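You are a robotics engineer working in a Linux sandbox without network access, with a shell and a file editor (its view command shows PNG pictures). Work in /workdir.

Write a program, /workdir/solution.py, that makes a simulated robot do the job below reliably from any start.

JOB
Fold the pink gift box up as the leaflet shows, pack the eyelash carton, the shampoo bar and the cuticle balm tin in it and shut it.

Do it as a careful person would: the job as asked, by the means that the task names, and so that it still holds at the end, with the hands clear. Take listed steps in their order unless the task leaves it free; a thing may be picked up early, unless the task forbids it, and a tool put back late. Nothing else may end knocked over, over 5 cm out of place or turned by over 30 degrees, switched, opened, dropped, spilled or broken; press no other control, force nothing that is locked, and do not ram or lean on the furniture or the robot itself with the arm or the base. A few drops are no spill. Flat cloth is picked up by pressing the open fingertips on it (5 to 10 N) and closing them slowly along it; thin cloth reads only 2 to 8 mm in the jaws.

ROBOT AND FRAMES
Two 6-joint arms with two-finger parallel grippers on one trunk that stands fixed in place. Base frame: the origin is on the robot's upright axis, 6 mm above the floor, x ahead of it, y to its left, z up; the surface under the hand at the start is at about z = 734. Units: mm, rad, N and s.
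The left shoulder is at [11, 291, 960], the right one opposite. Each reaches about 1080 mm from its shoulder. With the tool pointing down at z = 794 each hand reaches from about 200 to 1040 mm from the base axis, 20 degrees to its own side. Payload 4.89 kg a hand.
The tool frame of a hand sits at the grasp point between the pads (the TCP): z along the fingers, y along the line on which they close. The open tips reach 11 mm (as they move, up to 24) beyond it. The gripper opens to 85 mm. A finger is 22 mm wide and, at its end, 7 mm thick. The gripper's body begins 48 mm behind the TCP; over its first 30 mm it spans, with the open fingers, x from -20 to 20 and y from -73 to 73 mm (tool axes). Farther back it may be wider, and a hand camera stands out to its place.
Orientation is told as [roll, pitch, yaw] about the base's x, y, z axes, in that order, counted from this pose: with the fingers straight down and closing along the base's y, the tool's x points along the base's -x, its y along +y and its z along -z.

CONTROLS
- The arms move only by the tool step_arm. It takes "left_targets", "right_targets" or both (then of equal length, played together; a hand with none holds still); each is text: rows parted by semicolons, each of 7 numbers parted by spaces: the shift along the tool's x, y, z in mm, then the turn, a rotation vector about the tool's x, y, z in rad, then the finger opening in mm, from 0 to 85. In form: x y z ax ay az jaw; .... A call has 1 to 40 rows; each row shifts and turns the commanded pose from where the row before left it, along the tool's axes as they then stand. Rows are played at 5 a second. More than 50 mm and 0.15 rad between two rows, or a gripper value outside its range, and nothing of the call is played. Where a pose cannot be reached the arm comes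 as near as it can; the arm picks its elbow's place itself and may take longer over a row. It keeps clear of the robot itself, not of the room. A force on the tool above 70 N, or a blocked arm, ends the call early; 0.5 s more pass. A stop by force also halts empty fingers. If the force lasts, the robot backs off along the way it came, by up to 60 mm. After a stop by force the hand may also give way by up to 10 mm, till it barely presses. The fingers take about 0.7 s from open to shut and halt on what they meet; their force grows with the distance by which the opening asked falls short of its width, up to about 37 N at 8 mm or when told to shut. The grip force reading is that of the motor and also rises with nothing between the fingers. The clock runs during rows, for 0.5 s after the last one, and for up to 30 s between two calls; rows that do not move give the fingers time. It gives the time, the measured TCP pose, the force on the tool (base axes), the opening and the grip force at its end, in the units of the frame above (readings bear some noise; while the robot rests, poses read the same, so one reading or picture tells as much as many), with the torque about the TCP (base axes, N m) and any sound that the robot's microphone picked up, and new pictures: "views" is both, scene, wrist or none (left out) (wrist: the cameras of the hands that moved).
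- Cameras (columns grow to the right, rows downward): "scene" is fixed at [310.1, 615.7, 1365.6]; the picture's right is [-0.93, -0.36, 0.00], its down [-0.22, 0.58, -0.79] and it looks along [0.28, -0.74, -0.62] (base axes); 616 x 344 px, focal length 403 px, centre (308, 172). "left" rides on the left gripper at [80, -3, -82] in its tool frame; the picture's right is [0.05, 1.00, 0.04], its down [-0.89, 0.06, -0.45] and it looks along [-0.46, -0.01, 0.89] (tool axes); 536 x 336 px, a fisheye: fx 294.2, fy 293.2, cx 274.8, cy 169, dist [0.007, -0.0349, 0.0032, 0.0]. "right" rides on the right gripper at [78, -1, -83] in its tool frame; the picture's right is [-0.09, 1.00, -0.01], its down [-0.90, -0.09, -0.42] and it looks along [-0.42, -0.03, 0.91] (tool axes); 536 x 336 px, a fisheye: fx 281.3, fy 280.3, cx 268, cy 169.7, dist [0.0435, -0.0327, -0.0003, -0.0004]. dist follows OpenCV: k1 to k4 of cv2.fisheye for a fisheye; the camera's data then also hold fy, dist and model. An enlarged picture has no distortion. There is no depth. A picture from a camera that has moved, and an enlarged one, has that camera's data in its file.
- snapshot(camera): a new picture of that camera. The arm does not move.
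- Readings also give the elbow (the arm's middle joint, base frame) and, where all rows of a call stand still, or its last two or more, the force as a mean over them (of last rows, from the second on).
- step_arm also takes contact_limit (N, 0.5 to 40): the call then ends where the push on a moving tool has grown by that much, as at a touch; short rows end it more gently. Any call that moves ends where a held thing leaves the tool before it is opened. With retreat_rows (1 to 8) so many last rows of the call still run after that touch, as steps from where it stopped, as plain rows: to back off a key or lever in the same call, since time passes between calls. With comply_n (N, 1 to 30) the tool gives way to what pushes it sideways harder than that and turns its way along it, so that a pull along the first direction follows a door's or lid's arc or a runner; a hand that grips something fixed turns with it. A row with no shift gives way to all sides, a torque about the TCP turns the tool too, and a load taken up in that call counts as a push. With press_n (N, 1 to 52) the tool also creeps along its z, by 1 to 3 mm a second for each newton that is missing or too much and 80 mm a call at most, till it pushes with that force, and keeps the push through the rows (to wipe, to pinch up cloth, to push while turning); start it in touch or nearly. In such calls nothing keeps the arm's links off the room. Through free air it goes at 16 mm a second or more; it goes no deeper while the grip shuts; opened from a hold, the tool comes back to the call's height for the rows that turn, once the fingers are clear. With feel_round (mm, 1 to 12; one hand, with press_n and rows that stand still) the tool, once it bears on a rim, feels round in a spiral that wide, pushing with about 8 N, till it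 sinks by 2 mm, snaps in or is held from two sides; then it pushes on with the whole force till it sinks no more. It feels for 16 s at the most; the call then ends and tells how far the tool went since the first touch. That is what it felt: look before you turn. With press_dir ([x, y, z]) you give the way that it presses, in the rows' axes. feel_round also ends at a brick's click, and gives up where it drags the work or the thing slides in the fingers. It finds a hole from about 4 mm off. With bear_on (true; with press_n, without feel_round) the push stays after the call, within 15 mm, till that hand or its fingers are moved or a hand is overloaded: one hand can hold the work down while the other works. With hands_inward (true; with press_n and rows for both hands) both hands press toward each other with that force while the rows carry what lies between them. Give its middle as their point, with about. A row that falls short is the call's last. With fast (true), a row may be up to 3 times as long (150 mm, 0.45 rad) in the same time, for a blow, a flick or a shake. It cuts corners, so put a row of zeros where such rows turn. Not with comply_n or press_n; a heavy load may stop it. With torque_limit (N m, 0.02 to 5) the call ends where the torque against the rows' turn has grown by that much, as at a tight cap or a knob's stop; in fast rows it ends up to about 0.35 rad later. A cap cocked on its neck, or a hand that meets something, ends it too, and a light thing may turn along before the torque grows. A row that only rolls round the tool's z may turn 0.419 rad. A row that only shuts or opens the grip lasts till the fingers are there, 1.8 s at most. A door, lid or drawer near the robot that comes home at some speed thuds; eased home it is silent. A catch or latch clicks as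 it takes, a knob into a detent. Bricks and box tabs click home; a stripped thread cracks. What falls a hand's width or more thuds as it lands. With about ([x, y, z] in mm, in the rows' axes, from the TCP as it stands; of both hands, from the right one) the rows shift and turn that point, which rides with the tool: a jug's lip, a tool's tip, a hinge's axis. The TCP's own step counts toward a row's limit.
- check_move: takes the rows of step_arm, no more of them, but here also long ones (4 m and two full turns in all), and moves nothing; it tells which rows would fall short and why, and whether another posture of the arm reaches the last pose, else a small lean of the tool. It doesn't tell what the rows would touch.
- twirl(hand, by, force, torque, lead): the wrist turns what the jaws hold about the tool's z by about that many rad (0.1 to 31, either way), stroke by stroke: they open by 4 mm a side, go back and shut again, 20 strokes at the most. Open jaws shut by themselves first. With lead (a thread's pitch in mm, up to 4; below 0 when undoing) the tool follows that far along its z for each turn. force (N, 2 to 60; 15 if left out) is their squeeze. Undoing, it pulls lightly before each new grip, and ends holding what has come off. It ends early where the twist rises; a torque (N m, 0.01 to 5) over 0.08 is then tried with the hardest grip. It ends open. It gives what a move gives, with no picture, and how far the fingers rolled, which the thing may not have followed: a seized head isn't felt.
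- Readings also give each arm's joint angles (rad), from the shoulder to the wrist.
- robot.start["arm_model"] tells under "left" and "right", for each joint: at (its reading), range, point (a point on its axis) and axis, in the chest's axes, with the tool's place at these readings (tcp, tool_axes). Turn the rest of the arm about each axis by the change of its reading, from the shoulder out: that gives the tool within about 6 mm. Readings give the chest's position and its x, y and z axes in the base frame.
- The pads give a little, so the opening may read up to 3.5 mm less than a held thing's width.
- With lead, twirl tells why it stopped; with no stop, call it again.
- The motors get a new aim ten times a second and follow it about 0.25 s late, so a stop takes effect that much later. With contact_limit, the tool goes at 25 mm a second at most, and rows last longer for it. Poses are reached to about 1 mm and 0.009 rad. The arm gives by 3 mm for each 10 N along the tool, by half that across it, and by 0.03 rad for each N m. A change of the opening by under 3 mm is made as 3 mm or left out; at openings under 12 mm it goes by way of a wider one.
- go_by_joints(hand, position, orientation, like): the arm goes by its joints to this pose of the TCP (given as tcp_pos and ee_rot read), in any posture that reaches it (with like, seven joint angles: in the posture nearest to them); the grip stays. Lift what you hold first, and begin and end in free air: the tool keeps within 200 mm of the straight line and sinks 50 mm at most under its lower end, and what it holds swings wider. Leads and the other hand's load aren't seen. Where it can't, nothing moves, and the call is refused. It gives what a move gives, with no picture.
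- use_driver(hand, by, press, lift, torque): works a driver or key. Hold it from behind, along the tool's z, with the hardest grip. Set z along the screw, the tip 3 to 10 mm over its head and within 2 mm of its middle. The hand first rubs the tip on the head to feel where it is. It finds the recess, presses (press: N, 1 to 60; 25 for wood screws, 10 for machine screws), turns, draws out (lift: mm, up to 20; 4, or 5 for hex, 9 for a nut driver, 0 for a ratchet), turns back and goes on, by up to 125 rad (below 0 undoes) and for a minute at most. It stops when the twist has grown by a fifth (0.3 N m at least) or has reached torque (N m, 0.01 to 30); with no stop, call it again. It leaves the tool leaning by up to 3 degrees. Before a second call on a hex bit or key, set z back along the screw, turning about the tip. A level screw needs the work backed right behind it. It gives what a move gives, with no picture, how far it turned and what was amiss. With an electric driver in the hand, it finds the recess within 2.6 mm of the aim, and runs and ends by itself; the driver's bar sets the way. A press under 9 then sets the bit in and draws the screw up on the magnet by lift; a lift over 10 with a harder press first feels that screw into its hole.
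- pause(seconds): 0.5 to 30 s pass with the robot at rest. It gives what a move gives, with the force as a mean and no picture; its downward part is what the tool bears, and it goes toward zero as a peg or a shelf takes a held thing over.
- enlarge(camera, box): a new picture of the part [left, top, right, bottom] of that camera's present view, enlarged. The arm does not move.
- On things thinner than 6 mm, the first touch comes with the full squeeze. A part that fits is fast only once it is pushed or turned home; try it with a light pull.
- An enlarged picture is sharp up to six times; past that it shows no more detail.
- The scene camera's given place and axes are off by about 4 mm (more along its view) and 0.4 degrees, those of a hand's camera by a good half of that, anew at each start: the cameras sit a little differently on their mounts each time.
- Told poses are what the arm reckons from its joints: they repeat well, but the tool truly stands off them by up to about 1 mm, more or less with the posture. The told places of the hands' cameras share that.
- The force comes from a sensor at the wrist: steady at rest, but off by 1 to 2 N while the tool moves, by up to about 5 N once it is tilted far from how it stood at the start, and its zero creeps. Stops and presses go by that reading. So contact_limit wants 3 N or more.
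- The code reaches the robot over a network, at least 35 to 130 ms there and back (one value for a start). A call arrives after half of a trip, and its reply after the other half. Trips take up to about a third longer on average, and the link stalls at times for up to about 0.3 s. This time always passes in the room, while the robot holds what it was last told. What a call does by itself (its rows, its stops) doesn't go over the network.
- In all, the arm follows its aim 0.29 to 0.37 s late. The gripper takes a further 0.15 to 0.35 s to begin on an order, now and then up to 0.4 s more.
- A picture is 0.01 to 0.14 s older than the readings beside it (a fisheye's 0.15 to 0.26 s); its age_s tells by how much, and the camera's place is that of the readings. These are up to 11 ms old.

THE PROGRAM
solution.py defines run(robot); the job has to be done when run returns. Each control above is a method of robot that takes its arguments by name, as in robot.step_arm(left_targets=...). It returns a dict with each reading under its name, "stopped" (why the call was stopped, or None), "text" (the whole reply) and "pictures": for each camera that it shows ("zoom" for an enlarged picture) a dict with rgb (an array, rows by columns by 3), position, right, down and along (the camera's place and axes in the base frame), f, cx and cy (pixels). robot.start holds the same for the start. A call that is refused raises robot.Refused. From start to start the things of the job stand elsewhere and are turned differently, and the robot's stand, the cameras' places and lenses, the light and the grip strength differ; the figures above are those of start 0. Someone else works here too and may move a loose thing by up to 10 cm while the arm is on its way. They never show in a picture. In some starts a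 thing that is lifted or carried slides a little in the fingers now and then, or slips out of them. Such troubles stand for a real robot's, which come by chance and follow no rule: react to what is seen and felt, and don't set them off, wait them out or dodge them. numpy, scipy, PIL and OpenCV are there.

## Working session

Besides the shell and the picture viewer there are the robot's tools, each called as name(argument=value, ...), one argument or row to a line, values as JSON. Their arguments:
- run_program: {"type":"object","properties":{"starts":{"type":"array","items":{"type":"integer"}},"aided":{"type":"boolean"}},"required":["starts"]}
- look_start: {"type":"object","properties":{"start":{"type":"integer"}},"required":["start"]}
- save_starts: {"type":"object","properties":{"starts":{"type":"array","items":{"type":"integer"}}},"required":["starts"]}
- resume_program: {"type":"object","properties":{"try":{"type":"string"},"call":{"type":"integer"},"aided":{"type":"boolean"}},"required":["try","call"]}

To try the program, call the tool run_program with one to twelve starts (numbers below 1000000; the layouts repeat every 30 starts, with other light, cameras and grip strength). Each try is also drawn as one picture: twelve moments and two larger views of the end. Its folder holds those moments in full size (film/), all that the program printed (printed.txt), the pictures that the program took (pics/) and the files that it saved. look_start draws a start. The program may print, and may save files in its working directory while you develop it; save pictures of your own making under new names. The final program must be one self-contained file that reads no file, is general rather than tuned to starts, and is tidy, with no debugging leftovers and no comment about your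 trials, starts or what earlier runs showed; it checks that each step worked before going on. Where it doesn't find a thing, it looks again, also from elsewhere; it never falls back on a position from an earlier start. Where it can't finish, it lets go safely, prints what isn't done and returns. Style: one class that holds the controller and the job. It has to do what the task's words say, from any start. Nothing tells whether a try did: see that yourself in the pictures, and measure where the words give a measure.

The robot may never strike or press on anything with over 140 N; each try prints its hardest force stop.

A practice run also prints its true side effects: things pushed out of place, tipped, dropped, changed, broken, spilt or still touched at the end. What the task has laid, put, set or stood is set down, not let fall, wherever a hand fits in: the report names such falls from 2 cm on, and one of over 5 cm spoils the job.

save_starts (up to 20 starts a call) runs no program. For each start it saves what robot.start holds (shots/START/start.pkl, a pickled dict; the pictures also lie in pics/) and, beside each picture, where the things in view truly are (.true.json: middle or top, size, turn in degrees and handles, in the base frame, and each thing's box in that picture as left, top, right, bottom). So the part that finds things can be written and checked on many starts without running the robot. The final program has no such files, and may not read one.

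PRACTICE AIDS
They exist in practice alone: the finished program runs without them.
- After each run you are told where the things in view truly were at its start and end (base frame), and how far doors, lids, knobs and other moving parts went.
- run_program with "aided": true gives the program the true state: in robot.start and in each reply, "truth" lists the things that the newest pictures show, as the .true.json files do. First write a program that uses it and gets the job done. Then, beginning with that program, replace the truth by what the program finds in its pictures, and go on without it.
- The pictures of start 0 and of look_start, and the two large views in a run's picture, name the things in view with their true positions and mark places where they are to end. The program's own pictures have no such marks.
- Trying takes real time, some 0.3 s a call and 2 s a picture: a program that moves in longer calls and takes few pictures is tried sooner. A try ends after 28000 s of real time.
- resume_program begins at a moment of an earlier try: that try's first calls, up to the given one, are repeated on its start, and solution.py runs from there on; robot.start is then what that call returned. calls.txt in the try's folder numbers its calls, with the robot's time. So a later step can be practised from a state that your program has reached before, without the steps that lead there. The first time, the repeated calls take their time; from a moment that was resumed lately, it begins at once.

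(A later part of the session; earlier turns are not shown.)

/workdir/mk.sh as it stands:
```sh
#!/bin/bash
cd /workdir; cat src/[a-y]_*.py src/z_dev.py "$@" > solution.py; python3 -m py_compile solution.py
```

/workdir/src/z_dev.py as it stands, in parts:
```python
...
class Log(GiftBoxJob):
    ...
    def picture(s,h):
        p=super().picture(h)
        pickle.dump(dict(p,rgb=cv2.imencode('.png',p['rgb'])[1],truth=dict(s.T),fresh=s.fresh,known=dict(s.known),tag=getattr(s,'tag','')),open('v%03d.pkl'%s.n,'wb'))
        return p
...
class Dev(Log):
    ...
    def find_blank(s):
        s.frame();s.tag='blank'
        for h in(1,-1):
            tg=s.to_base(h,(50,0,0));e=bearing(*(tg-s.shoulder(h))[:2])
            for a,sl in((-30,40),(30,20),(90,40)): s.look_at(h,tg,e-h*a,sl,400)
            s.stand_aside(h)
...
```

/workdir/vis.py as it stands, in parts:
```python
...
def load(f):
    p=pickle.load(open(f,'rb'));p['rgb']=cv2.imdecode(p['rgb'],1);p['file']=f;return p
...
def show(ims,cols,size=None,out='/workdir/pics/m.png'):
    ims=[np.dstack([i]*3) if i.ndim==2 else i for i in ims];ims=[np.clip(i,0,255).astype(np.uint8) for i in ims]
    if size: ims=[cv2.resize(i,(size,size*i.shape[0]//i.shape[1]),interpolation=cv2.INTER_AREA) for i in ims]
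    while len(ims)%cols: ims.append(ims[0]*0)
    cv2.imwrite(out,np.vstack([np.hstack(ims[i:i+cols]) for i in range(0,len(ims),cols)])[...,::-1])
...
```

```bash
cd /workdir && cat src/b_see.py src/c_fold.py src/d_lid.py
```

```text
    # ---- seeing ----

    def picture(self, s):
        """A picture without distortion from a hand's camera, once the hand has come to rest."""
        self.wait(0.5)
        picture = dict(self.note(self.robot.enlarge(camera=HAND[s], box=[100, 0, 436, 336]))['pictures']['zoom'])
        picture['hand'] = s
        return picture

    def look_at(self, s, target, heading, slant, distance):
        """A picture of a point (base frame), looking along a heading and by `slant` off the vertical."""
        easiest = bearing(*(target - self.shoulder(s))[:2])
        heading = easiest - s * np.clip(s * wrapped(easiest - heading), s * (easiest - bearing(*target[:2])), 140)
        for _ in range(60):
            rot = turn('z', heading) @ turn('y', 17 - slant) @ DOWN
            eye = target - distance * (turn('z', heading) @ [sin(slant), 0, -cos(slant)])
            place = eye - rot @ [79, 0, -82]
            if self.posture(s, place, rot)[0] > 25:
                break
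            heading += np.clip(easiest - heading, -3, 3)
            slant += 0.3
        self.go(s, (place, rot, 85))
        return self.picture(s)

    def look_at_box(self, s, azimuths=(0, 50)):
        """Pictures of the box, from as near its front as the other arm allows round to the hand's side."""
        first = max(25, s * wrapped(self.known['yaw'] - bearing(*self.origin[:2])) + 8)
        return [self.look_at(s, self.to_base(s, (10, 20, 65)), self.known['yaw'] - s * (first + azimuth), 45, 370)
                for azimuth in azimuths]

    # ---- folding ----

    def feel_table(self, s, pose_at, pad):
        """The height to aim at for the fingertip to bear lightly on the table under pose_at(z)."""
        self.go(s, pose_at(10))
        self.zero[s] = self.force(s)
        self.go(s, pose_at(-8), step=2, contact_limit=4)
        return self.tip(s, pad)[2] - 2

    def bear_on_edge(self, s, pose_at, outward, past, push):
        """Sets a pad against a flap's edge; gives how far past it pose_at(past) has to aim."""
        self.go(s, pose_at(-4), pose_at(past), step=3)
        for _ in range(3):
            missing = push - (self.force(s) - self.zero[s]) @ outward
            if missing < 1:
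                break
            past += min(missing / 1.5, 3)
            self.go(s, pose_at(past))
        return past

    def lift_back_wall(self, s):
        """Rubs the lid up off the table by a wing's edge, then pulls the back wall up by it."""
        def edge(past, z, a=0):
            radius = 93.3 - past
            return self.at(s, (113 + radius * cos(a), 97 - 0.15 * past, z + radius * sin(a)), 0, 0.8 * a - 5, -73, 50, 1)

        def fork(a, away=0):
            radius = np.interp(a, [0, 30, 60], [143, 135, 130]) + away
            return self.at(s, (54 + radius * cos(a), 100, max(6, radius * sin(a))), 8,
                           np.interp(a, [20, 60], [-8, -20]), -80, 85, 1)

        self.go(s, self.at(s, (130, 130, 130), 0, 5, -73, 50), edge(-10, 40))
        table = self.feel_table(s, lambda z: edge(-10, z), 1)
        past = self.bear_on_edge(s, lambda past: edge(past, table), [1, 0, 0], 7, 10.5)
        self.go(s, *(edge(past, table, a) for a in [*range(1, 10), *range(10, 51, 2)]));self.st('50')
        self.go(s, edge(-12, table, 50), fork(20, 28), fork(0, 16), step=20)
        self.go(s, *map(fork, range(0, 126, 5)), step=12);self.st('125')
        self.go(s, fork(110, 5), fork(100, 45), self.at(s, (60, 200, 180), 8, -5, -80, 85, 1), step=20)

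    def crease_back_wall(self, s):
        """Bends the wall far over and waits, so that it springs back to upright."""
        def push(a):
            return self.at(s, (59 + 50 * cos(a), 35, 5 + 50 * sin(a)), 30, -10, -90)

        self.go(s, self.at(s, (60, 210, 130), 10, 10, -90), self.at(s, (165, 170, 70), 10, 0, -90),
                self.at(s, (165, 35, 50), 30, -10, -90))
        self.go(s, *map(push, range(80, 141, 10)), push(152), step=12)
        self.wait(6);self.st('145')
        self.go(s, *map(push, range(130, 79, -10)), self.at(s, (140, 35, 60), 30, -10, -90), step=15)
        self.go(s, self.at(s, (140, 200, 110), 15, 0, -90))
        self.stand_aside(s)

    def lift_front_wall(self, s):
        def edge(past, z, a=0):
            return self.at(s, (-54 - 58.4 * cos(a) - 1.4 * sin(a) + past, 25, z + 58.4 * sin(a)), 0, 5, -90, 50, -1)

        self.go(s, self.at(s, (-110, 100, 150), 0, 5, -90, 50), edge(-10, 60))
        table = self.feel_table(s, lambda z: edge(-10, z), -1)
        past = self.bear_on_edge(s, lambda past: edge(past, table), [-1, 0, 0], 10, 14)
        self.go(s, *(edge(past, table, a) for a in [*range(1, 20), *range(20, 50, 2)]));self.st('48')
        self.go(s, edge(-12, 45), edge(-12, 80), step=15)

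    def crease_front_wall(self, s):
        def push(a):
            return self.at(s, (-65 - 48 * cos(a), 55, 2 + 48 * sin(a)), 25)

        self.go(s, self.at(s, (-135, 55, 80), 25), self.at(s, (-135, 55, 7), 25), step=20)
        self.go(s, *map(push, range(10, 141, 10)), push(154), step=10)
        self.wait(6);self.st('145')
        self.go(s, *map(push, range(120, 49, -10)), self.at(s, (-110, 55, 40), 25), self.at(s, (-110, 100, 110), 25))

    def fold_ear(self, s, end):
        """Folds an ear in, far enough for it to spring back to square."""
        def pose(x, y, z, out, back):
            return self.at(s, (end * x, y, z), out if end > 0 else 35, back if end > 0 else 0)

        self.go(s, pose(10, 175, 60, 35, 10), pose(88, 168, 25, 35, 10), pose(92, 125, 18, 48, 10))
        self.go(s, pose(66, 127, 18, 51, 10), pose(48, 124, 18, 51, 10), pose(33, 113, 16, 51, 10),
                pose(25, 96, 14, 45, 10), pose(24, 58, 14, 45, 15), step=8)
        self.wait(6);self.st('ear')
        self.go(s, pose(24, 110, 14, 45, 10), pose(10, 160, 30, 35, 10), step=15)

    def nudge_walls(self, s):
        """Pushes the back and front walls upright: only then does a side wall close over their ears."""
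        for end in (1, -1):
            def pose(x, y, out=45):
                return self.at(s, (end * x, y, 35), out if end > 0 else 25)

            self.go(s, pose(10, 175, 30), pose(88, 170, 30), pose(88, 75))
            self.go(s, pose(65.5, 75), pose(80, 75), step=5)
            self.go(s, pose(88, 75), pose(88, 170, 30))
        self.st('nudged')

    def lift_side_edge(self, s):
        def edge(past, z, a=0):
            return self.at(s, (0, 159.2 + (57.8 - past) * cos(a), z + (57.8 - past) * sin(a)), 5, 0, 0, 50, 1)

        self.go(s, edge(-10, 50))
        table = self.feel_table(s, lambda z: edge(-10, z), 1)
        past = self.bear_on_edge(s, lambda past: edge(past, table), [0, s, 0], 7, 11)
        self.go(s, *(edge(past, table, a) for a in [*range(1, 10), *range(10, 52, 2)]));self.st('60')
        self.go(s, edge(-15, 55), step=15)

    def raise_side(self, s):
        def fork(a, away=0):
            radius = np.interp(a, [0, 30, 60], [118, 111, 106]) + away
            return self.at(s, (0, 93.2 + radius * cos(a), max(4, radius * sin(a))), 20, min(0.4 * a, 18), 0, 50, 1)

        self.go(s, fork(20, 30), fork(0, 18), step=20)
        self.go(s, *map(fork, range(0, 106, 5)), step=10);self.st('105')
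        self.go(s, *map(fork, range(100, 49, -10)), fork(50, 50), step=20)

    def crease_side(self, s):
        """Bends the inner wall over the ears; the fingertip slides away from the top, so both creases there bend."""
        def pose(y, z, out=0):
            return self.at(s, (0, y, z), out, 14)

        self.go(s, pose(205, 140, 15), pose(215, 100, 20), pose(200, 60, 28))
        self.go(s, pose(160, 62, 28), pose(130, 75, 22), pose(110, 80, 15), pose(90, 80, 10), step=8)
        self.go(s, pose(76, 77, 8), pose(66, 68, 6), pose(59, 54, 4), pose(56, 41), pose(56, 31), step=5)
        self.wait(3);self.st('crease')
        self.go(s, pose(55, 55, 4), pose(58, 75, 8), pose(80, 120, 15), step=8)
        self.go(s, pose(170, 130, 20))

    def lock_side(self, s):
        """The outer finger sets the side wall upright, the inner one rolls it in; tells whether it closed."""
        def outer(y, z, out, jaw):
            return self.at(s, (0, y, z), out, 14, 0, jaw, 1)

        def inner(y, z, out=0):
            return self.at(s, (0, y, z), out, 14, 0, (98 - y) / cos(out), -1)

        def middle(y, z, jaw):
            return self.at(s, (0, y, z), 0, 14, 0, jaw)

        self.go(s, outer(205, 120, 20, 45), outer(195, 20, 28, 45))
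        self.go(s, outer(140, 22, 42, 45), outer(126, 37, 45, 45), outer(112, 46, 43, 52), outer(96, 49, 37, 60), step=6);self.st('scoop')
        self.go(s, inner(45, 72, 30), inner(43, 54, 20), inner(51, 34, 8), inner(64, 24), inner(73, 22), step=5);self.st('44')
        for jaw in (21, 17, 13, 8, 0):
            self.go(s, middle(95.5 - self.width(s) / 2, 20, jaw))
        closed = self.width(s) < 12
        if closed:
            self.go(s, middle(90, 18, 0), middle(90, 7, 0), middle(90, 15, 0), step=4)
        self.st('drag w%.1f'%self.width(s))
        self.go(s, middle(90, 17, 30), middle(90, 17, 30))
        self.go(s, middle(90, 85, 30), step=15)
        return closed

    def seat_side(self, s):
        """Presses a locked side wall home."""
        def pose(z):
            return self.at(s, (0, 87, z), 0, 14)

        self.go(s, pose(85))
        self.go(s, pose(70), pose(52), step=4)
        self.go(s, pose(85), self.at(s, (-30, 130, 120), 10, 14))

    # ---- the lid ----

    def fold_wing(self, s):
        """Twists a lid wing forward between loose fingers, then squeezes it against the lid."""
        def pose(point, swing, out, jaw, pad=0):
            frame = turn('y', -lean)
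            a, b, c = Rotation.from_matrix(frame @ turn('z', swing - 90) @ turn('y', -out)).as_euler('XYZ', True)
            return self.at(s, LID_CREASE + frame @ point, -a, -b, c, jaw, pad)

        def fork(a, jaw=12, away=0):
            out = np.interp(a, [0, 90], [22, 35])
            radius = 19 + away * sin(out)
            return pose((-radius * sin(a), 82 + radius * cos(a), 50 + away * cos(out)), a, out, jaw)

        def front(x, y, jaw, z=56):
            return pose((x, y, z), 0, np.interp(y, [70, 130], [44, 28]), jaw, -1)

        for lean in range(3, 25, 3):
            if self.posture(s, *front(-15, 55, 17)[:2])[0] > 14:
                break
        print('lean',lean,end=' ')
        self.go(s, self.at(s, (0, 180, 180), 20, 10, -90, 70), fork(0, 70, 60), fork(0, 70), fork(0))
        self.go(s, *map(fork, range(10, 131, 10)))
        self.wait(3);self.st('w130')
        self.go(s, *map(fork, range(120, 69, -10)), fork(65, 40), fork(65, 40, 65))
        self.go(s, front(-10, 135, 40, 105), front(0, 130, 40));self.st('w65')
        self.go(s, front(-18, 118, 50), front(-35, 99, 58), step=8)
        self.go(s, front(-36, 80, 47), front(-30, 65, 35), front(-21, 57, 25), front(-15, 55, 17), step=4)
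        self.wait(6);self.st('w155')
        self.go(s, front(-21, 57, 25), front(-30, 65, 35), front(-36, 80, 47), front(-38, 125, 50), step=6)
        self.go(s, self.at(s, (-10, 175, 130), 25, 10, -90, 50))

    @staticmethod
    def lid_point(lean, bend, along, off=0):
        """A point (X, 0, Z) at a distance past the tuck's crease (before it: on the lid) and off the card."""
        angle = lean + bend * (along > 0)
        return np.array([55 - 104.6 * sin(lean) - along * sin(angle) + off * cos(angle), 0,
                         60.4 + 104.6 * cos(lean) + along * cos(angle) + off * sin(angle)])

    def crease_tuck(self, s):
        """Takes the tuck flap loosely between the pads, bends it forward and the lid back."""
        def fork(lean, bend, along=6, jaw=12):
            return self.at(s, self.lid_point(lean, bend, along), 0, lean + bend, -90, jaw)

        self.go(s, self.at(s, (0, 170, 200), 10, 5, -90, 70), self.at(s, (45, 130, 195), 5, 0, -90, 70),
                fork(5, 0, 25, 70))
        self.go(s, fork(0, 0, 12), fork(0, 0));self.st('fork',p=(30,0,110),half=100)
        self.go(s, *(fork(-55 * k, 105 * k) for k in np.linspace(0, 1, 16)), step=10)
        self.wait(5);self.st('bent',p=(30,0,110),half=100)
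        self.go(s, *(fork(-55 * k, 105 * k) for k in np.linspace(1, 0.55, 8)), fork(-30, 58, 6, 50), step=10)
        self.go(s, fork(-30, 58, 75, 50), self.at(s, (0, 100, 220), 10, 20, -90, 50));self.st('rel',p=(30,0,110),half=100)

    def shut_lid(self, s):
        """One fingertip on the tuck flap and one on the lid steer the flap in behind the front wall."""
        def push(lean, bend=62, up=0):
            jaw = np.interp(lean, [-10, 20], [0, 52])
            return self.at(s, self.lid_point(lean, bend, 33, 1.4) + [0, 0, up], 0, 10, -90, jaw, -1)

        def both(lean, bend):
            front = self.lid_point(lean, bend, 33, 1.4)
            x, _, z = self.lid_point(lean, bend, -45, 2.4) - front
            return self.at(s, front, 0, np.degrees(np.arctan2(z, x)), -90, 52, -1)

        self.go(s, push(10, up=45), push(-42, up=48), push(-45))
        self.go(s, *map(push, range(-40, 21, 5)), step=12);self.st('20',p=(30,0,90),half=90)
        self.go(s, *map(push, range(22, 51, 2)));self.st('50',p=(30,0,90),half=90)
        self.go(s, *(push(50 + k / 2, 60 + 6 * k) for k in range(1, 9)), step=2);self.st('54')
        self.go(s, *(both(lean, 108) for lean in range(56, 69, 2)), both(70, 104), step=3);self.st('73')
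        rear = [self.at(s, self.lid_point(lean, 0, -45, 1.4), 0, 0.7 * lean - 38, -90, 70, 1)
                for lean in (71, 71, 71, *range(73, 92, 3))]
        self.go(s, *rear, step=3);self.st('91')
        self.go(s, self.shifted(s, (0, 0, 50)), self.at(s, (-35, 0, 90), 0, 0, -90));self.st('rel')
        self.go(s, self.at(s, (-35, 0, 57), 0, 0, -90), step=3)
        self.wait(6);self.st('press')
        self.go(s, self.at(s, (-35, 0, 120), 0, 0, -90), step=10);self.st('rel')
```

```bash
cd /workdir && cat src/e_pack.py src/f_job.py src/z_dev.py t_full.py vis.py
```

```text
    # ---- packing ----

    def gripping(self, s, point, heading, width, jaw):
        """The pose that has a thing of this width at the fingertips, the wrist leaning to its camera."""
        place, rot, _ = self.reachable(s, point, turn('z', heading) @ turn('y', -15) @ DOWN, width)
        return place, rot, float(np.clip(jaw, 0, 85))

    def pick(self, s, item, squeeze):
        """Takes an item across its width; tells whether it is in the fingers."""
        middle, width = np.array([item['x'], item['y'], self.known['z']]), item['width']

        def pose(z, jaw):
            return self.gripping(s, middle + [0, 0, z], item['heading'], width, jaw)

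        self.go(s, pose(60, width + 8), pose(35, width + 8))
        for _ in range(2):
            self.go(s, pose(-3, width + 8), step=3, contact_limit=4)
            foot = self.tip(s)[2]
            if foot < 12.5:
                break
            self.go(s, pose(foot + 2, width + 8), pose(foot + 2, width + 26))
            self.go(s, pose(foot + 2, width + 8))
        else:
            self.go(s, pose(60, width + 8))
            return False
        self.go(s, pose(foot + 4, width + 8))
        self.go(s, pose(foot + 4, width - squeeze));print('   foot %.1f grip w %.1f f %.1f'%(foot,self.width(s),self.reading[HAND[s]+'_finger_force']))
        self.go(s, pose(40, self.jaw[s]), step=10)
        return True

    def put(self, s, y, spin, support):
        """Carries the held item to the box and sets it down; the fingers pass the rim at (0, y)."""
        width, jaw = self.width(s), self.jaw[s]

        def pose(*point):
            return self.gripping(s, self.to_base(s, point), self.known['yaw'] + s * spin, width, jaw)

        slope = self.to_box(s, self.origin + pose(0, y, support)[1][:, 2])
        x, y, z = np.array([0, y, 60]) + slope * (support + 6 - 60) / slope[2]
        self.go(s, self.shifted(s, (0, max(0, 210 - self.tip(s)[1]), 0)), pose(-10, 210, 40), pose(-10, 180, 80),
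                pose(-20, 130, 80), pose(-20, y, 80), pose(0, y, 72), step=25)
        self.go(s, pose(x, y, z + 12), step=10)
        self.go(s, pose(x, y, z - 5), step=3, contact_limit=5);self.st('down')
        self.go(s, self.shifted(s, (0, 0, 0), width + 6))
        self.go(s, self.shifted(s, -slope * 30), step=10)
        return x, y

    def push_aside(self, s, x, y):
        """Slides the shampoo bar toward the side wall, where open fingers could not set it."""
        def pose(y, z):
            return self.at(s, (x, y, z), 0, 10)

        self.go(s, pose(y, 36), pose(y, 36))
        self.go(s, pose(y - 48, 36), pose(y - 48, 9), step=12)
        self.go(s, pose(0, 9), step=6)
        self.go(s, pose(-8, 9), pose(-8, 36))

    # ---- the job ----

    def nearer_hand(self, x, y):
        return min(HAND, key=lambda s: np.linalg.norm(self.to_base(s, (x, y, 0)) - self.shoulder(s)))

    def fold_up(self):
        s = self.nearer_hand(210, 130)
        if np.linalg.norm(self.to_base(-s, (-190, 170, 200)) - self.shoulder(s)) < 300:
            s = -s
        self.lead = s
        self.stand_aside(s)
        self.hold_floor(-s, -35, 60, 30, 35, -15)
        self.inspect(s, {})
        self.lift_back_wall(s)
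        self.crease_back_wall(s)
        self.inspect(s, {('wall', 1): 82, 'lid': 10})
        self.slide_clear()
        s = self.nearer_hand(-150, 0)
        self.pinned.clear()
        self.swap(-s, lambda hand: self.hold_floor(hand, 25, 0, 38, 5, 0, 36))
        self.lift_front_wall(s)
        self.inspect(s, {('wall', -1): 20})
        self.crease_front_wall(s)
        self.inspect(s, {('wall', -1): 85})
        for side in (s, -s):
            self.swap(-side, self.hold_floor)
            self.fold_ear(side, 1)
            self.fold_ear(side, -1)
            self.inspect(side, {('ear', side, 1): 88, ('ear', side, -1): 88})
        s = self.nearer_hand(210, 130)
        self.swap(-s, self.hold_floor)
        self.nudge_walls(s)
        for side in (s, -s):
            self.lift_side_edge(side)
            self.raise_side(side)
            self.inspect(side, {('outer', side): 48, ('inner', side): 15})
            self.crease_side(side)
            self.inspect(side, {('outer', side): 45, ('top', side): 50, ('inner', side): 30})
            self.lock_side(side)
            self.seat_side(side)
            self.inspect(side, {('outer', side): 90, ('top', side): 90, ('inner', side): 90})
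            self.pinned.pop(s, None)
            self.swap(s, self.hold_floor if side == s else self.hold_rim)
        for side in (-s, s):
            self.swap(-side, self.hold_rim)
            self.fold_wing(side)
            self.inspect(side, {('wing', side): 93})
        s = self.nearer_hand(80, 0)
        self.swap(-s, self.hold_rim)
        self.crease_tuck(s)
        self.inspect(s, {'lid': -27, 'tuck': 55})

    def swap(self, s, hold):
        """Hand s takes over the holding, and the other hand sees where the box is now."""
        if s not in self.pinned:
            self.stand_aside(s)
            self.stand_aside(-s)
            hold(s)
            self.inspect(-s, {})

    def pack(self):
        s = -1
        self.swap(-s, self.hold_rim)
        for name, squeeze, y, spin, support in (('shampoo bar', 8, 15, 0, CARD), ('cuticle balm tin', 8, -25, -38, CARD),
                                                ('eyelash carton', 3, 0, -90, 21)):
            item = self.find_item(s, name)
            if not self.pick(s, item, squeeze):
                raise RuntimeError(name)
            x, y = self.put(s, y, spin, support)
            if name == 'shampoo bar':
                self.push_aside(s, x, y)
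            self.go(s, self.shifted(s, (-10, 0, 50)), self.shifted(s, (-40, 0, 70)), self.shifted(s, (-40, 150, 80)))
            self.inspect(s, {})

    def shut(self):
        s = self.nearer_hand(80, 0)
        self.swap(-s, self.hold_rim)
        self.shut_lid(s)
        self.stand_aside(s)
        self.stand_aside(-s)
        self.inspect(s, {'lid': 90, 'tuck': 90})


import pickle
np.set_printoptions(suppress=True,precision=1,linewidth=220)
I=lambda v:'('+','.join('%d'%round(x) for x in v)+')'
KEY={'fw':('wall',-1),'bw':('wall',1),'l':'lid','tf':'tuck'}
for _c,_s in(('l',1),('r',-1)):
    KEY.update({_c+'fe':('ear',_s,-1),_c+'be':('ear',_s,1),_c+'ow':('outer',_s),_c+'wt':('top',_s),_c+'iw':('inner',_s),_c+'lw':('wing',_s)})
AB={v:k for k,v in KEY.items()}
class Log(GiftBoxJob):
    """records truth beside each picture; changes nothing"""
    quiet=False
    def __init__(s,robot):
        s.T={};s.n=0;s.fresh=set();s.old={};s.line='';super().__init__(robot);s.n=-1;s.note(robot.start)
    def note(s,r):
        s.n+=1
        if r.get('truth'): s.fresh=set()
        for t in r.get('truth') or []:
            n=t['name'].replace('pink gift box ','')
            if 'now' in t: n=''.join(w[0] for w in n.split())
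            s.T[n]=t;s.fresh.add(n)
        if s.n and 'left_tcp_pos' in r:
            odd=[l[:130] for l in r['text'].split('\n') if (':' not in l[:28] or 'sound' in l) and 'allow a turn' not in l and 'picture' not in l and 'as much as was asked' not in l and l.strip()]
            if odd: print('  [%d]'%s.n,re.sub(r'out of reach, approached.*?: row \d+ |the arm would |the readings.*|the commanded.*',r'',odd[0]))
        return super().note(r)
    def picture(s,h):
        p=super().picture(h)
        pickle.dump(dict(p,rgb=cv2.imencode('.png',p['rgb'])[1],truth=dict(s.T),fresh=s.fresh,known=dict(s.known),tag=getattr(s,'tag','')),open('v%03d.pkl'%s.n,'wb'))
        return p
    def changes(s):
        new={n:t['now'] for n,t in sorted(s.T.items()) if 'now' in t and abs(t['now']-s.old.get(n,0))>1.5};s.old.update(new)
        return ' '.join('%s=%.0f'%q for q in new.items())
    def st(s,tag='',**k):
        if s.quiet: return
        for c in ['scene']+[HAND[h] for h in HAND if h not in s.pinned][:1]: s.note(s.robot.snapshot(camera=c))
        d=s.to_box(1,np.array(s.T['pink gift box']['centre']))[:2]
        print('<%s %s%s>'%(tag,s.changes(),(' box'+I(d) if abs(d).max()>3 else '')+''.join(' F'+I(s.force(h)) for h in s.pinned if np.linalg.norm(s.force(h))>45)),end=' ')
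class Dev(Log):
    def frame(s):
        b=s.T['pink gift box'];s.known.update(x=b['centre'][0],y=b['centre'][1],yaw=b['yaw']+90)
        if not s.known['z']: s.known['z']=(b['foot_top_z'][0]+b['foot_top_z'][1]+b['centre'][2])/3-1.4
        s.known.update({KEY[n]:t['now'] for n,t in s.T.items() if n in KEY})
    def find_blank(s):
        s.frame();s.tag='blank'
        for h in(1,-1):
            tg=s.to_base(h,(50,0,0));e=bearing(*(tg-s.shoulder(h))[:2])
            for a,sl in((-30,40),(30,20),(90,40)): s.look_at(h,tg,e-h*a,sl,400)
            s.stand_aside(h)
    def inspect(s,h,expect):
        s.tag=expect
        s.look_at_box(h)
        s.frame();print('[%d]'%s.n,s.changes())
        bad=[k for k,v in expect.items() if abs(s.known[k]-v)>20]
        if bad: raise RuntimeError(bad)
    def find_item(s,h,name):
        s.tag=name;s.stand_aside(h);tg=np.array(s.T[name]['centre']);e=bearing(*(tg-s.shoulder(h))[:2])
        for a in(-55,55): s.look_at(h,tg,e+a,35,330)
        t=s.T[name];hd=e+wrapped(t['yaw']-e,180)*('tin' not in name)
        s.look_at(h,np.array(t['centre']),hd,40,200);t=s.T[name];hd=e+wrapped(t['yaw']-e,180)*('tin' not in name)
        return dict(x=t['centre'][0],y=t['centre'][1],width=t['size'][1],heading=hd)
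    def goods(s):
        for n in('shampoo bar','cuticle balm tin','eyelash carton'): t=s.T[n];print(n,I(s.to_box(1,np.array(t['centre']))),int(wrapped(t['yaw']-s.known['yaw'],180)),t['tilt'],end='; ')
    def resume(s):
        s.note(s.robot.snapshot(camera='scene'));s.frame()
        for h in HAND:
            if s.jaw[h]<2: s.jaw[h]=0
            if s.force(h)[2]>15:
                s.way_out[h]=[s.shifted(h,(0,0,25)),s.shifted(h,(-18,35,105))]
                s.aim[h]=(s.aim[h][0]-[0,0,s.force(h)[2]/2.2],s.aim[h][1]);s.pinned[h]=(*s.aim[h],s.jaw[h])
def run(robot):
    d=Dev(robot)
    try: d.find_blank();d.fold_up();d.pack();d.goods();d.shut()
    except RuntimeError as e: print('FAILED',e)
import glob,pickle,cv2,numpy as np
def load(f):
    p=pickle.load(open(f,'rb'));p['rgb']=cv2.imdecode(p['rgb'],1);p['file']=f;return p
def run(r): return [load(f) for f in sorted(glob.glob(f'/workdir/runs/{r}/v*.pkl'))]
def show(ims,cols,size=None,out='/workdir/pics/m.png'):
    ims=[np.dstack([i]*3) if i.ndim==2 else i for i in ims];ims=[np.clip(i,0,255).astype(np.uint8) for i in ims]
    if size: ims=[cv2.resize(i,(size,size*i.shape[0]//i.shape[1]),interpolation=cv2.INTER_AREA) for i in ims]
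    while len(ims)%cols: ims.append(ims[0]*0)
    cv2.imwrite(out,np.vstack([np.hstack(ims[i:i+cols]) for i in range(0,len(ims),cols)])[...,::-1])
import solution as S
np.set_printoptions(suppress=True,precision=1,linewidth=200)
def prep(p): p['smooth']=cv2.GaussianBlur(p['rgb'].astype(np.float32),(0,0),1.0);return p
def true(p,z=None):
    T=p['truth'];b=T['pink gift box'];k=dict.fromkeys(S.PANELS,0.0);k.update(x=b['centre'][0],y=b['centre'][1],yaw=b['yaw']+90,z=p['known']['z'])
    k.update({S.KEY[n]:t['now'] for n,t in T.items() if n in S.KEY});return k
def draw(st,p,outline=None,contrast=None,sc=2):
    outline=outline or S.box_outline;im=cv2.resize(p['rgb'],None,fx=sc,fy=sc,interpolation=cv2.INTER_CUBIC)
    P,_,_,sh=outline(st,S.camera(st,p)[0],True);px=(S.project(st,p,P)+.5)*sc-.5;n=set(S.find_edges(st,p,outline,contrast or S.pink_edges,2)[0])
    for i in np.flatnonzero(sh): cv2.circle(im,tuple(int(v*16) for v in np.clip(px[i],-99,9999)),26,(0,255,0) if i in n else (0,0,255),-1,cv2.LINE_AA,4)
    return im
RUNS=('042_start2','042_start5','038_start12','038_start14','037_start15','037_start19','042_start13','042_start15')
```

```bash
cd /workdir && ls shots/0 shots/0/pics && cat tr.py && cat > e6.py <<'E'
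import pickle,numpy as np,cv2,vis
rows=[]
for s in (0,2,5,7,13,16):
    d=pickle.load(open(f'shots/{s}/start.pkl','rb'))
    ims=[cv2.resize(d['pictures'][c]['rgb'],(480,290)) for c in ('scene','left','right')]
    rows+=ims
print({k:(v if k!='rgb' else v.shape) for k,v in d['pictures']['left'].items()})
print({k:(v if k!='rgb' else v.shape) for k,v in d['pictures']['scene'].items()})
vis.show(rows,3)
E
python3 e6.py
```

```text
shots/0:
pics
start.pkl

shots/0/pics:
000_left.json
000_left.png
000_left.true.json
000_right.json
000_right.png
000_right.true.json
000_scene.json
000_scene.png
000_scene.true.json
import json,sys,glob
def truth(s):
    d={}
    for f in sorted(glob.glob(f'/workdir/shots/{s}/pics/*.true.json')):
        for t in json.load(open(f))['things']:
            d[t['name']]=t
    return d
if __name__=='__main__':
    for s in sys.argv[1:]:
        for k,t in sorted(truth(s).items()):
            print({a:b for a,b in t.items() if a!='box'})
{'position': array([ 616.4,  209.6, 1065.3]), 'right': array([-0.,  1.,  0.]), 'down': array([0.9, 0. , 0.5]), 'along': array([ 0.5,  0. , -0.9]), 'f': 268.1, 'cx': 257.4, 'cy': 163.8, 'fy': 267.2, 'dist': array([ 0., -0., -0., -0.]), 'model': 'fisheye', 'age_s': 0.19, 'rgb': (336, 536, 3)}
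{'position': array([ 254.4, -365.6, 1595.7]), 'right': array([ 0.8, -0.6,  0. ]), 'down': array([-0.5, -0.6, -0.7]), 'along': array([ 0.4,  0.5, -0.7]), 'f': 472.6, 'cx': 308.0, 'cy': 172.0, 'age_s': 0.054, 'rgb': (344, 616, 3)}
```

View /workdir/pics/m.png

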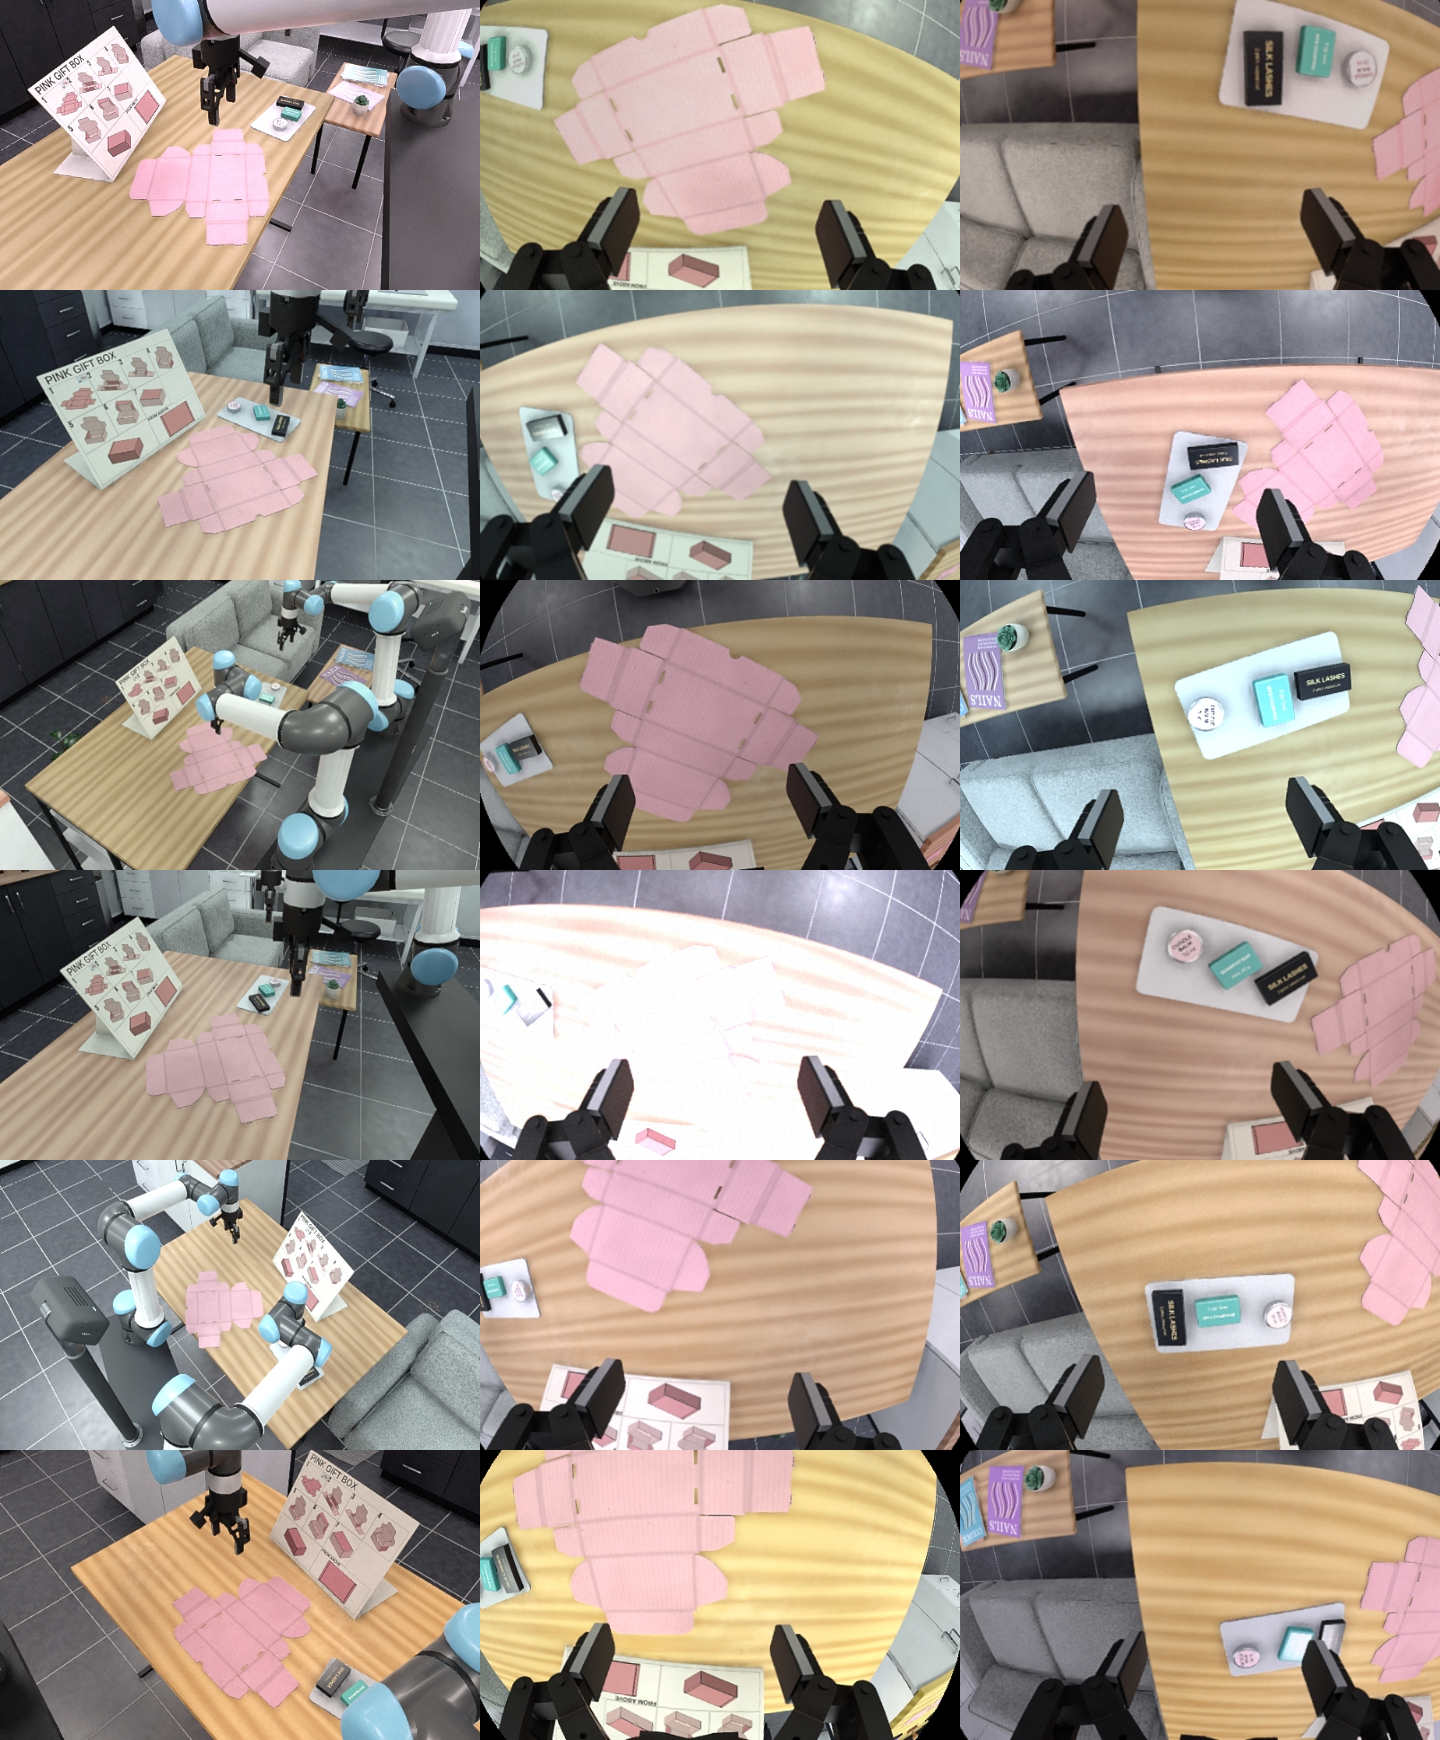

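```bash
cd /workdir && cat > t.py <<'E'
def run(robot):
    d=Dev(robot)
    for k in range(2):
        r=robot.snapshot(camera='left');print(r['pictures']['left']['rgb'].mean(),r['text'])
        robot.pause(seconds=2)
    print(d.picture(1)['rgb'].mean())
    d.find_blank()
    r=robot.snapshot(camera='left');print(r['pictures']['left']['rgb'].mean())
E
./mk.sh t.py
```

```text
(no output)
```

run_program(
  starts=[7],
  aided=true,
)

```text
start 7: the program ran to its end; ended at 33 s after 27 calls; force stops 0; side effects: none; picture: runs/044_start7/film.png
truly, at the start (base frame, mm): pink gift box middle [696.0, -41.0, 745.0], turned -68.0 degrees; eyelash carton middle [650.0, -320.0, 757.0], turned 119.0 degrees; pink gift box inside top [700.0, -40.0, 746.0], turned -68.0 degrees; shampoo bar middle [625.0, -402.0, 759.0], turned 121.0 degrees; cuticle balm tin middle [592.0, -471.0, 757.0], turned 121.0 degrees; gift goods board middle [633.0, -403.0, 746.0], turned -18.0 degrees; pink gift box left front ear middle [577.0, 33.0, 745.0], turned to -0.0 degrees (shut 90.0, open 0.0); pink gift box left wall top middle [637.0, 103.0, 745.0], turned to 0.0 degrees (shut 90.0, open 0.0); pink gift box left outer wall middle [650.0, 73.0, 745.0], turned to -0.0 degrees (shut 90.0, open 0.0); pink gift box left inner wall middle [625.0, 133.0, 745.0], turned to 0.0 degrees (shut 90.0, open 0.0); pink gift box front wall middle [619.0, -72.0, 745.0], turned to 0.0 degrees (shut 90.0, open 0.0); pink gift box left back ear middle [729.0, 95.0, 745.0], turned to 0.0 degrees (shut 90.0, open 0.0); pink gift box back wall middle [773.0, -10.0, 745.0], turned to -0.0 degrees (shut 90.0, open 0.0); pink gift box right front ear middle [662.0, -177.0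, 745.0], turned to -0.0 degrees (shut 90.0, open 0.0); pink gift box right inner wall middle [766.0, -216.0, 745.0], turned to 0.0 degrees (shut 90.0, open 0.0); pink gift box left lid wing middle [811.0, 117.0, 745.0], turned to 0.0 degrees (shut 90.0, open 0.0)
truly, at the end (base frame, mm): pink gift box middle [696.0, -41.0, 745.0], turned -68.0 degrees; eyelash carton middle [650.0, -320.0, 757.0], turned 119.0 degrees; pink gift box inside top [700.0, -40.0, 746.0], turned -68.0 degrees; shampoo bar middle [625.0, -402.0, 759.0], turned 121.0 degrees; cuticle balm tin middle [592.0, -471.0, 757.0], turned 121.0 degrees; pink gift box left inner wall middle [625.0, 133.0, 745.0], turned to 0.0 degrees (shut 90.0, open 0.0); pink gift box right inner wall middle [766.0, -216.0, 745.0], turned to 0.0 degrees (shut 90.0, open 0.0); pink gift box right wall top middle [754.0, -186.0, 745.0], turned to 0.0 degrees (shut 90.0, open 0.0); pink gift box left wall top middle [637.0, 103.0, 745.0], turned to 0.0 degrees (shut 90.0, open 0.0); pink gift box right outer wall middle [742.0, -155.0, 745.0], turned to -0.0 degrees (shut 90.0, open 0.0); pink gift box left outer wall middle [650.0, 73.0, 745.0], turned to -0.0 degrees (shut 90.0, open 0.0); pink gift box right front ear middle [662.0, -177.0, 745.0], turned to -0.0 degrees (shut 90.0, open 0.0); pink gift box left front ear middle [577.0, 33.0, 745.0], turned to -0.0 degrees (shut 90.0, open 0.0); pink gift box right back ear middle [815.0, -116.0, 745.0], turned to 0.0 degrees (shut 90.0, open 0.0); pink gift box left back ear middle [729.0, 95.0, 745.0], turned to 0.0 degrees (shut 90.0, open 0.0); gift goods board middle [633.0, -403.0, 746.0], turned -18.0 degrees
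truly, parts that move: pink gift box left front ear turns from 90 (shut) to 0 (open) degrees: -0 at the start, -0 to -0 on the way, -0 at the end; pink gift box left wall top turns from 90 (shut) to 0 (open) degrees: 0 at the start, 0 to 0 on the way, 0 at the end; pink gift box left outer wall turns from 90 (shut) to 0 (open) degrees: -0 at the start, -0 to -0 on the way, -0 at the end; pink gift box left inner wall turns from 90 (shut) to 0 (open) degrees: 0 at the start, 0 to 0 on the way, 0 at the end; pink gift box front wall turns from 90 (shut) to 0 (open) degrees: 0 at the start, 0 to 0 on the way, 0 at the end; pink gift box left back ear turns from 90 (shut) to 0 (open) degrees: 0 at the start, 0 to 0 on the way, 0 at the end; pink gift box back wall turns from 90 (shut) to 0 (open) degrees: -0 at the start, -0 to -0 on the way, -0 at the end; pink gift box right front ear turns from 90 (shut) to 0 (open) degrees: -0 at the start, -0 to -0 on the way, -0 at the end
204.6503883114191 taken
206.56284240997394 taken
184.76925308160688
195.34336687100213
```

save_starts(
  starts=[30,31,32,33,34,35,36,37,38,39,40,41,42,43,44,45,46,47,48,49],
)

```text
shots/30: start.pkl, pics/000_scene.true.json, pics/000_right.true.json, pics/000_left.true.json
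shots/31: start.pkl, pics/000_scene.true.json, pics/000_right.true.json, pics/000_left.true.json
shots/32: start.pkl, pics/000_scene.true.json, pics/000_right.true.json, pics/000_left.true.json
shots/33: start.pkl, pics/000_scene.true.json, pics/000_right.true.json, pics/000_left.true.json
shots/34: start.pkl, pics/000_scene.true.json, pics/000_right.true.json, pics/000_left.true.json
shots/35: start.pkl, pics/000_scene.true.json, pics/000_right.true.json, pics/000_left.true.json
shots/36: start.pkl, pics/000_scene.true.json, pics/000_right.true.json, pics/000_left.true.json
shots/37: start.pkl, pics/000_scene.true.json, pics/000_right.true.json, pics/000_left.true.json
shots/38: start.pkl, pics/000_scene.true.json, pics/000_right.true.json, pics/000_left.true.json
shots/39: start.pkl, pics/000_scene.true.json, pics/000_right.true.json, pics/000_left.true.json
shots/40: start.pkl, pics/000_scene.true.json, pics/000_right.true.json, pics/000_left.true.json
shots/41: start.pkl, pics/000_scene.true.json, pics/000_right.true.json, pics/000_left.true.json
shots/42: start.pkl, pics/000_scene.true.json, pics/000_right.true.json, pics/000_left.true.json
shots/43: start.pkl, pics/000_scene.true.json, pics/000_right.true.json, pics/000_left.true.json
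shots/44: start.pkl, pics/000_scene.true.json, pics/000_right.true.json, pics/000_left.true.json
shots/45: start.pkl, pics/000_scene.true.json, pics/000_right.true.json, pics/000_left.true.json
shots/46: start.pkl, pics/000_scene.true.json, pics/000_right.true.json, pics/000_left.true.json
shots/47: start.pkl, pics/000_scene.true.json, pics/000_right.true.json, pics/000_left.true.json
shots/48: start.pkl, pics/000_scene.true.json, pics/000_right.true.json, pics/000_left.true.json
shots/49: start.pkl, pics/000_scene.true.json, pics/000_right.true.json, pics/000_left.true.json
```

```bash
cd /workdir && cat > e6.py <<'E'
import pickle,numpy as np,cv2,vis,glob
for s in sorted(int(x.split('/')[-1]) for x in glob.glob('shots/*')):
    d=pickle.load(open(f'shots/{s}/start.pkl','rb'))
    o=[(c[0],int(d['pictures'][c]['rgb'].mean()),int(100*(d['pictures'][c]['rgb'].min(axis=2)>245).mean())) for c in ('scene','left','right')]
    if any(x[2]>6 or x[1]<70 for x in o): print(s,o)
P=vis.run('044_start7')
ims=[p['rgb'] for p in P]+[cv2.resize(cv2.imread(f)[...,::-1],(536,536)) for f in sorted(glob.glob('runs/044_start7/pics/*left.png'))][:3]
print(sorted(glob.glob('runs/044_start7/pics/*.png')))
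vis.show(ims,5,300)
E
python3 e6.py
```

```text
7 [('s', 118, 0), ('l', 212, 54), ('r', 132, 0)]
37 [('s', 122, 0), ('l', 196, 19), ('r', 149, 0)]
38 [('s', 154, 0), ('l', 209, 56), ('r', 161, 0)]
['runs/044_start7/pics/000_left.png', 'runs/044_start7/pics/000_right.png', 'runs/044_start7/pics/000_scene.png', 'runs/044_start7/pics/001_left.png', 'runs/044_start7/pics/003_left.png', 'runs/044_start7/pics/007_zoom.png', 'runs/044_start7/pics/010_zoom.png', 'runs/044_start7/pics/014_zoom.png', 'runs/044_start7/pics/017_zoom.png', 'runs/044_start7/pics/022_zoom.png', 'runs/044_start7/pics/026_zoom.png', 'runs/044_start7/pics/029_zoom.png', 'runs/044_start7/pics/032_left.png']
```

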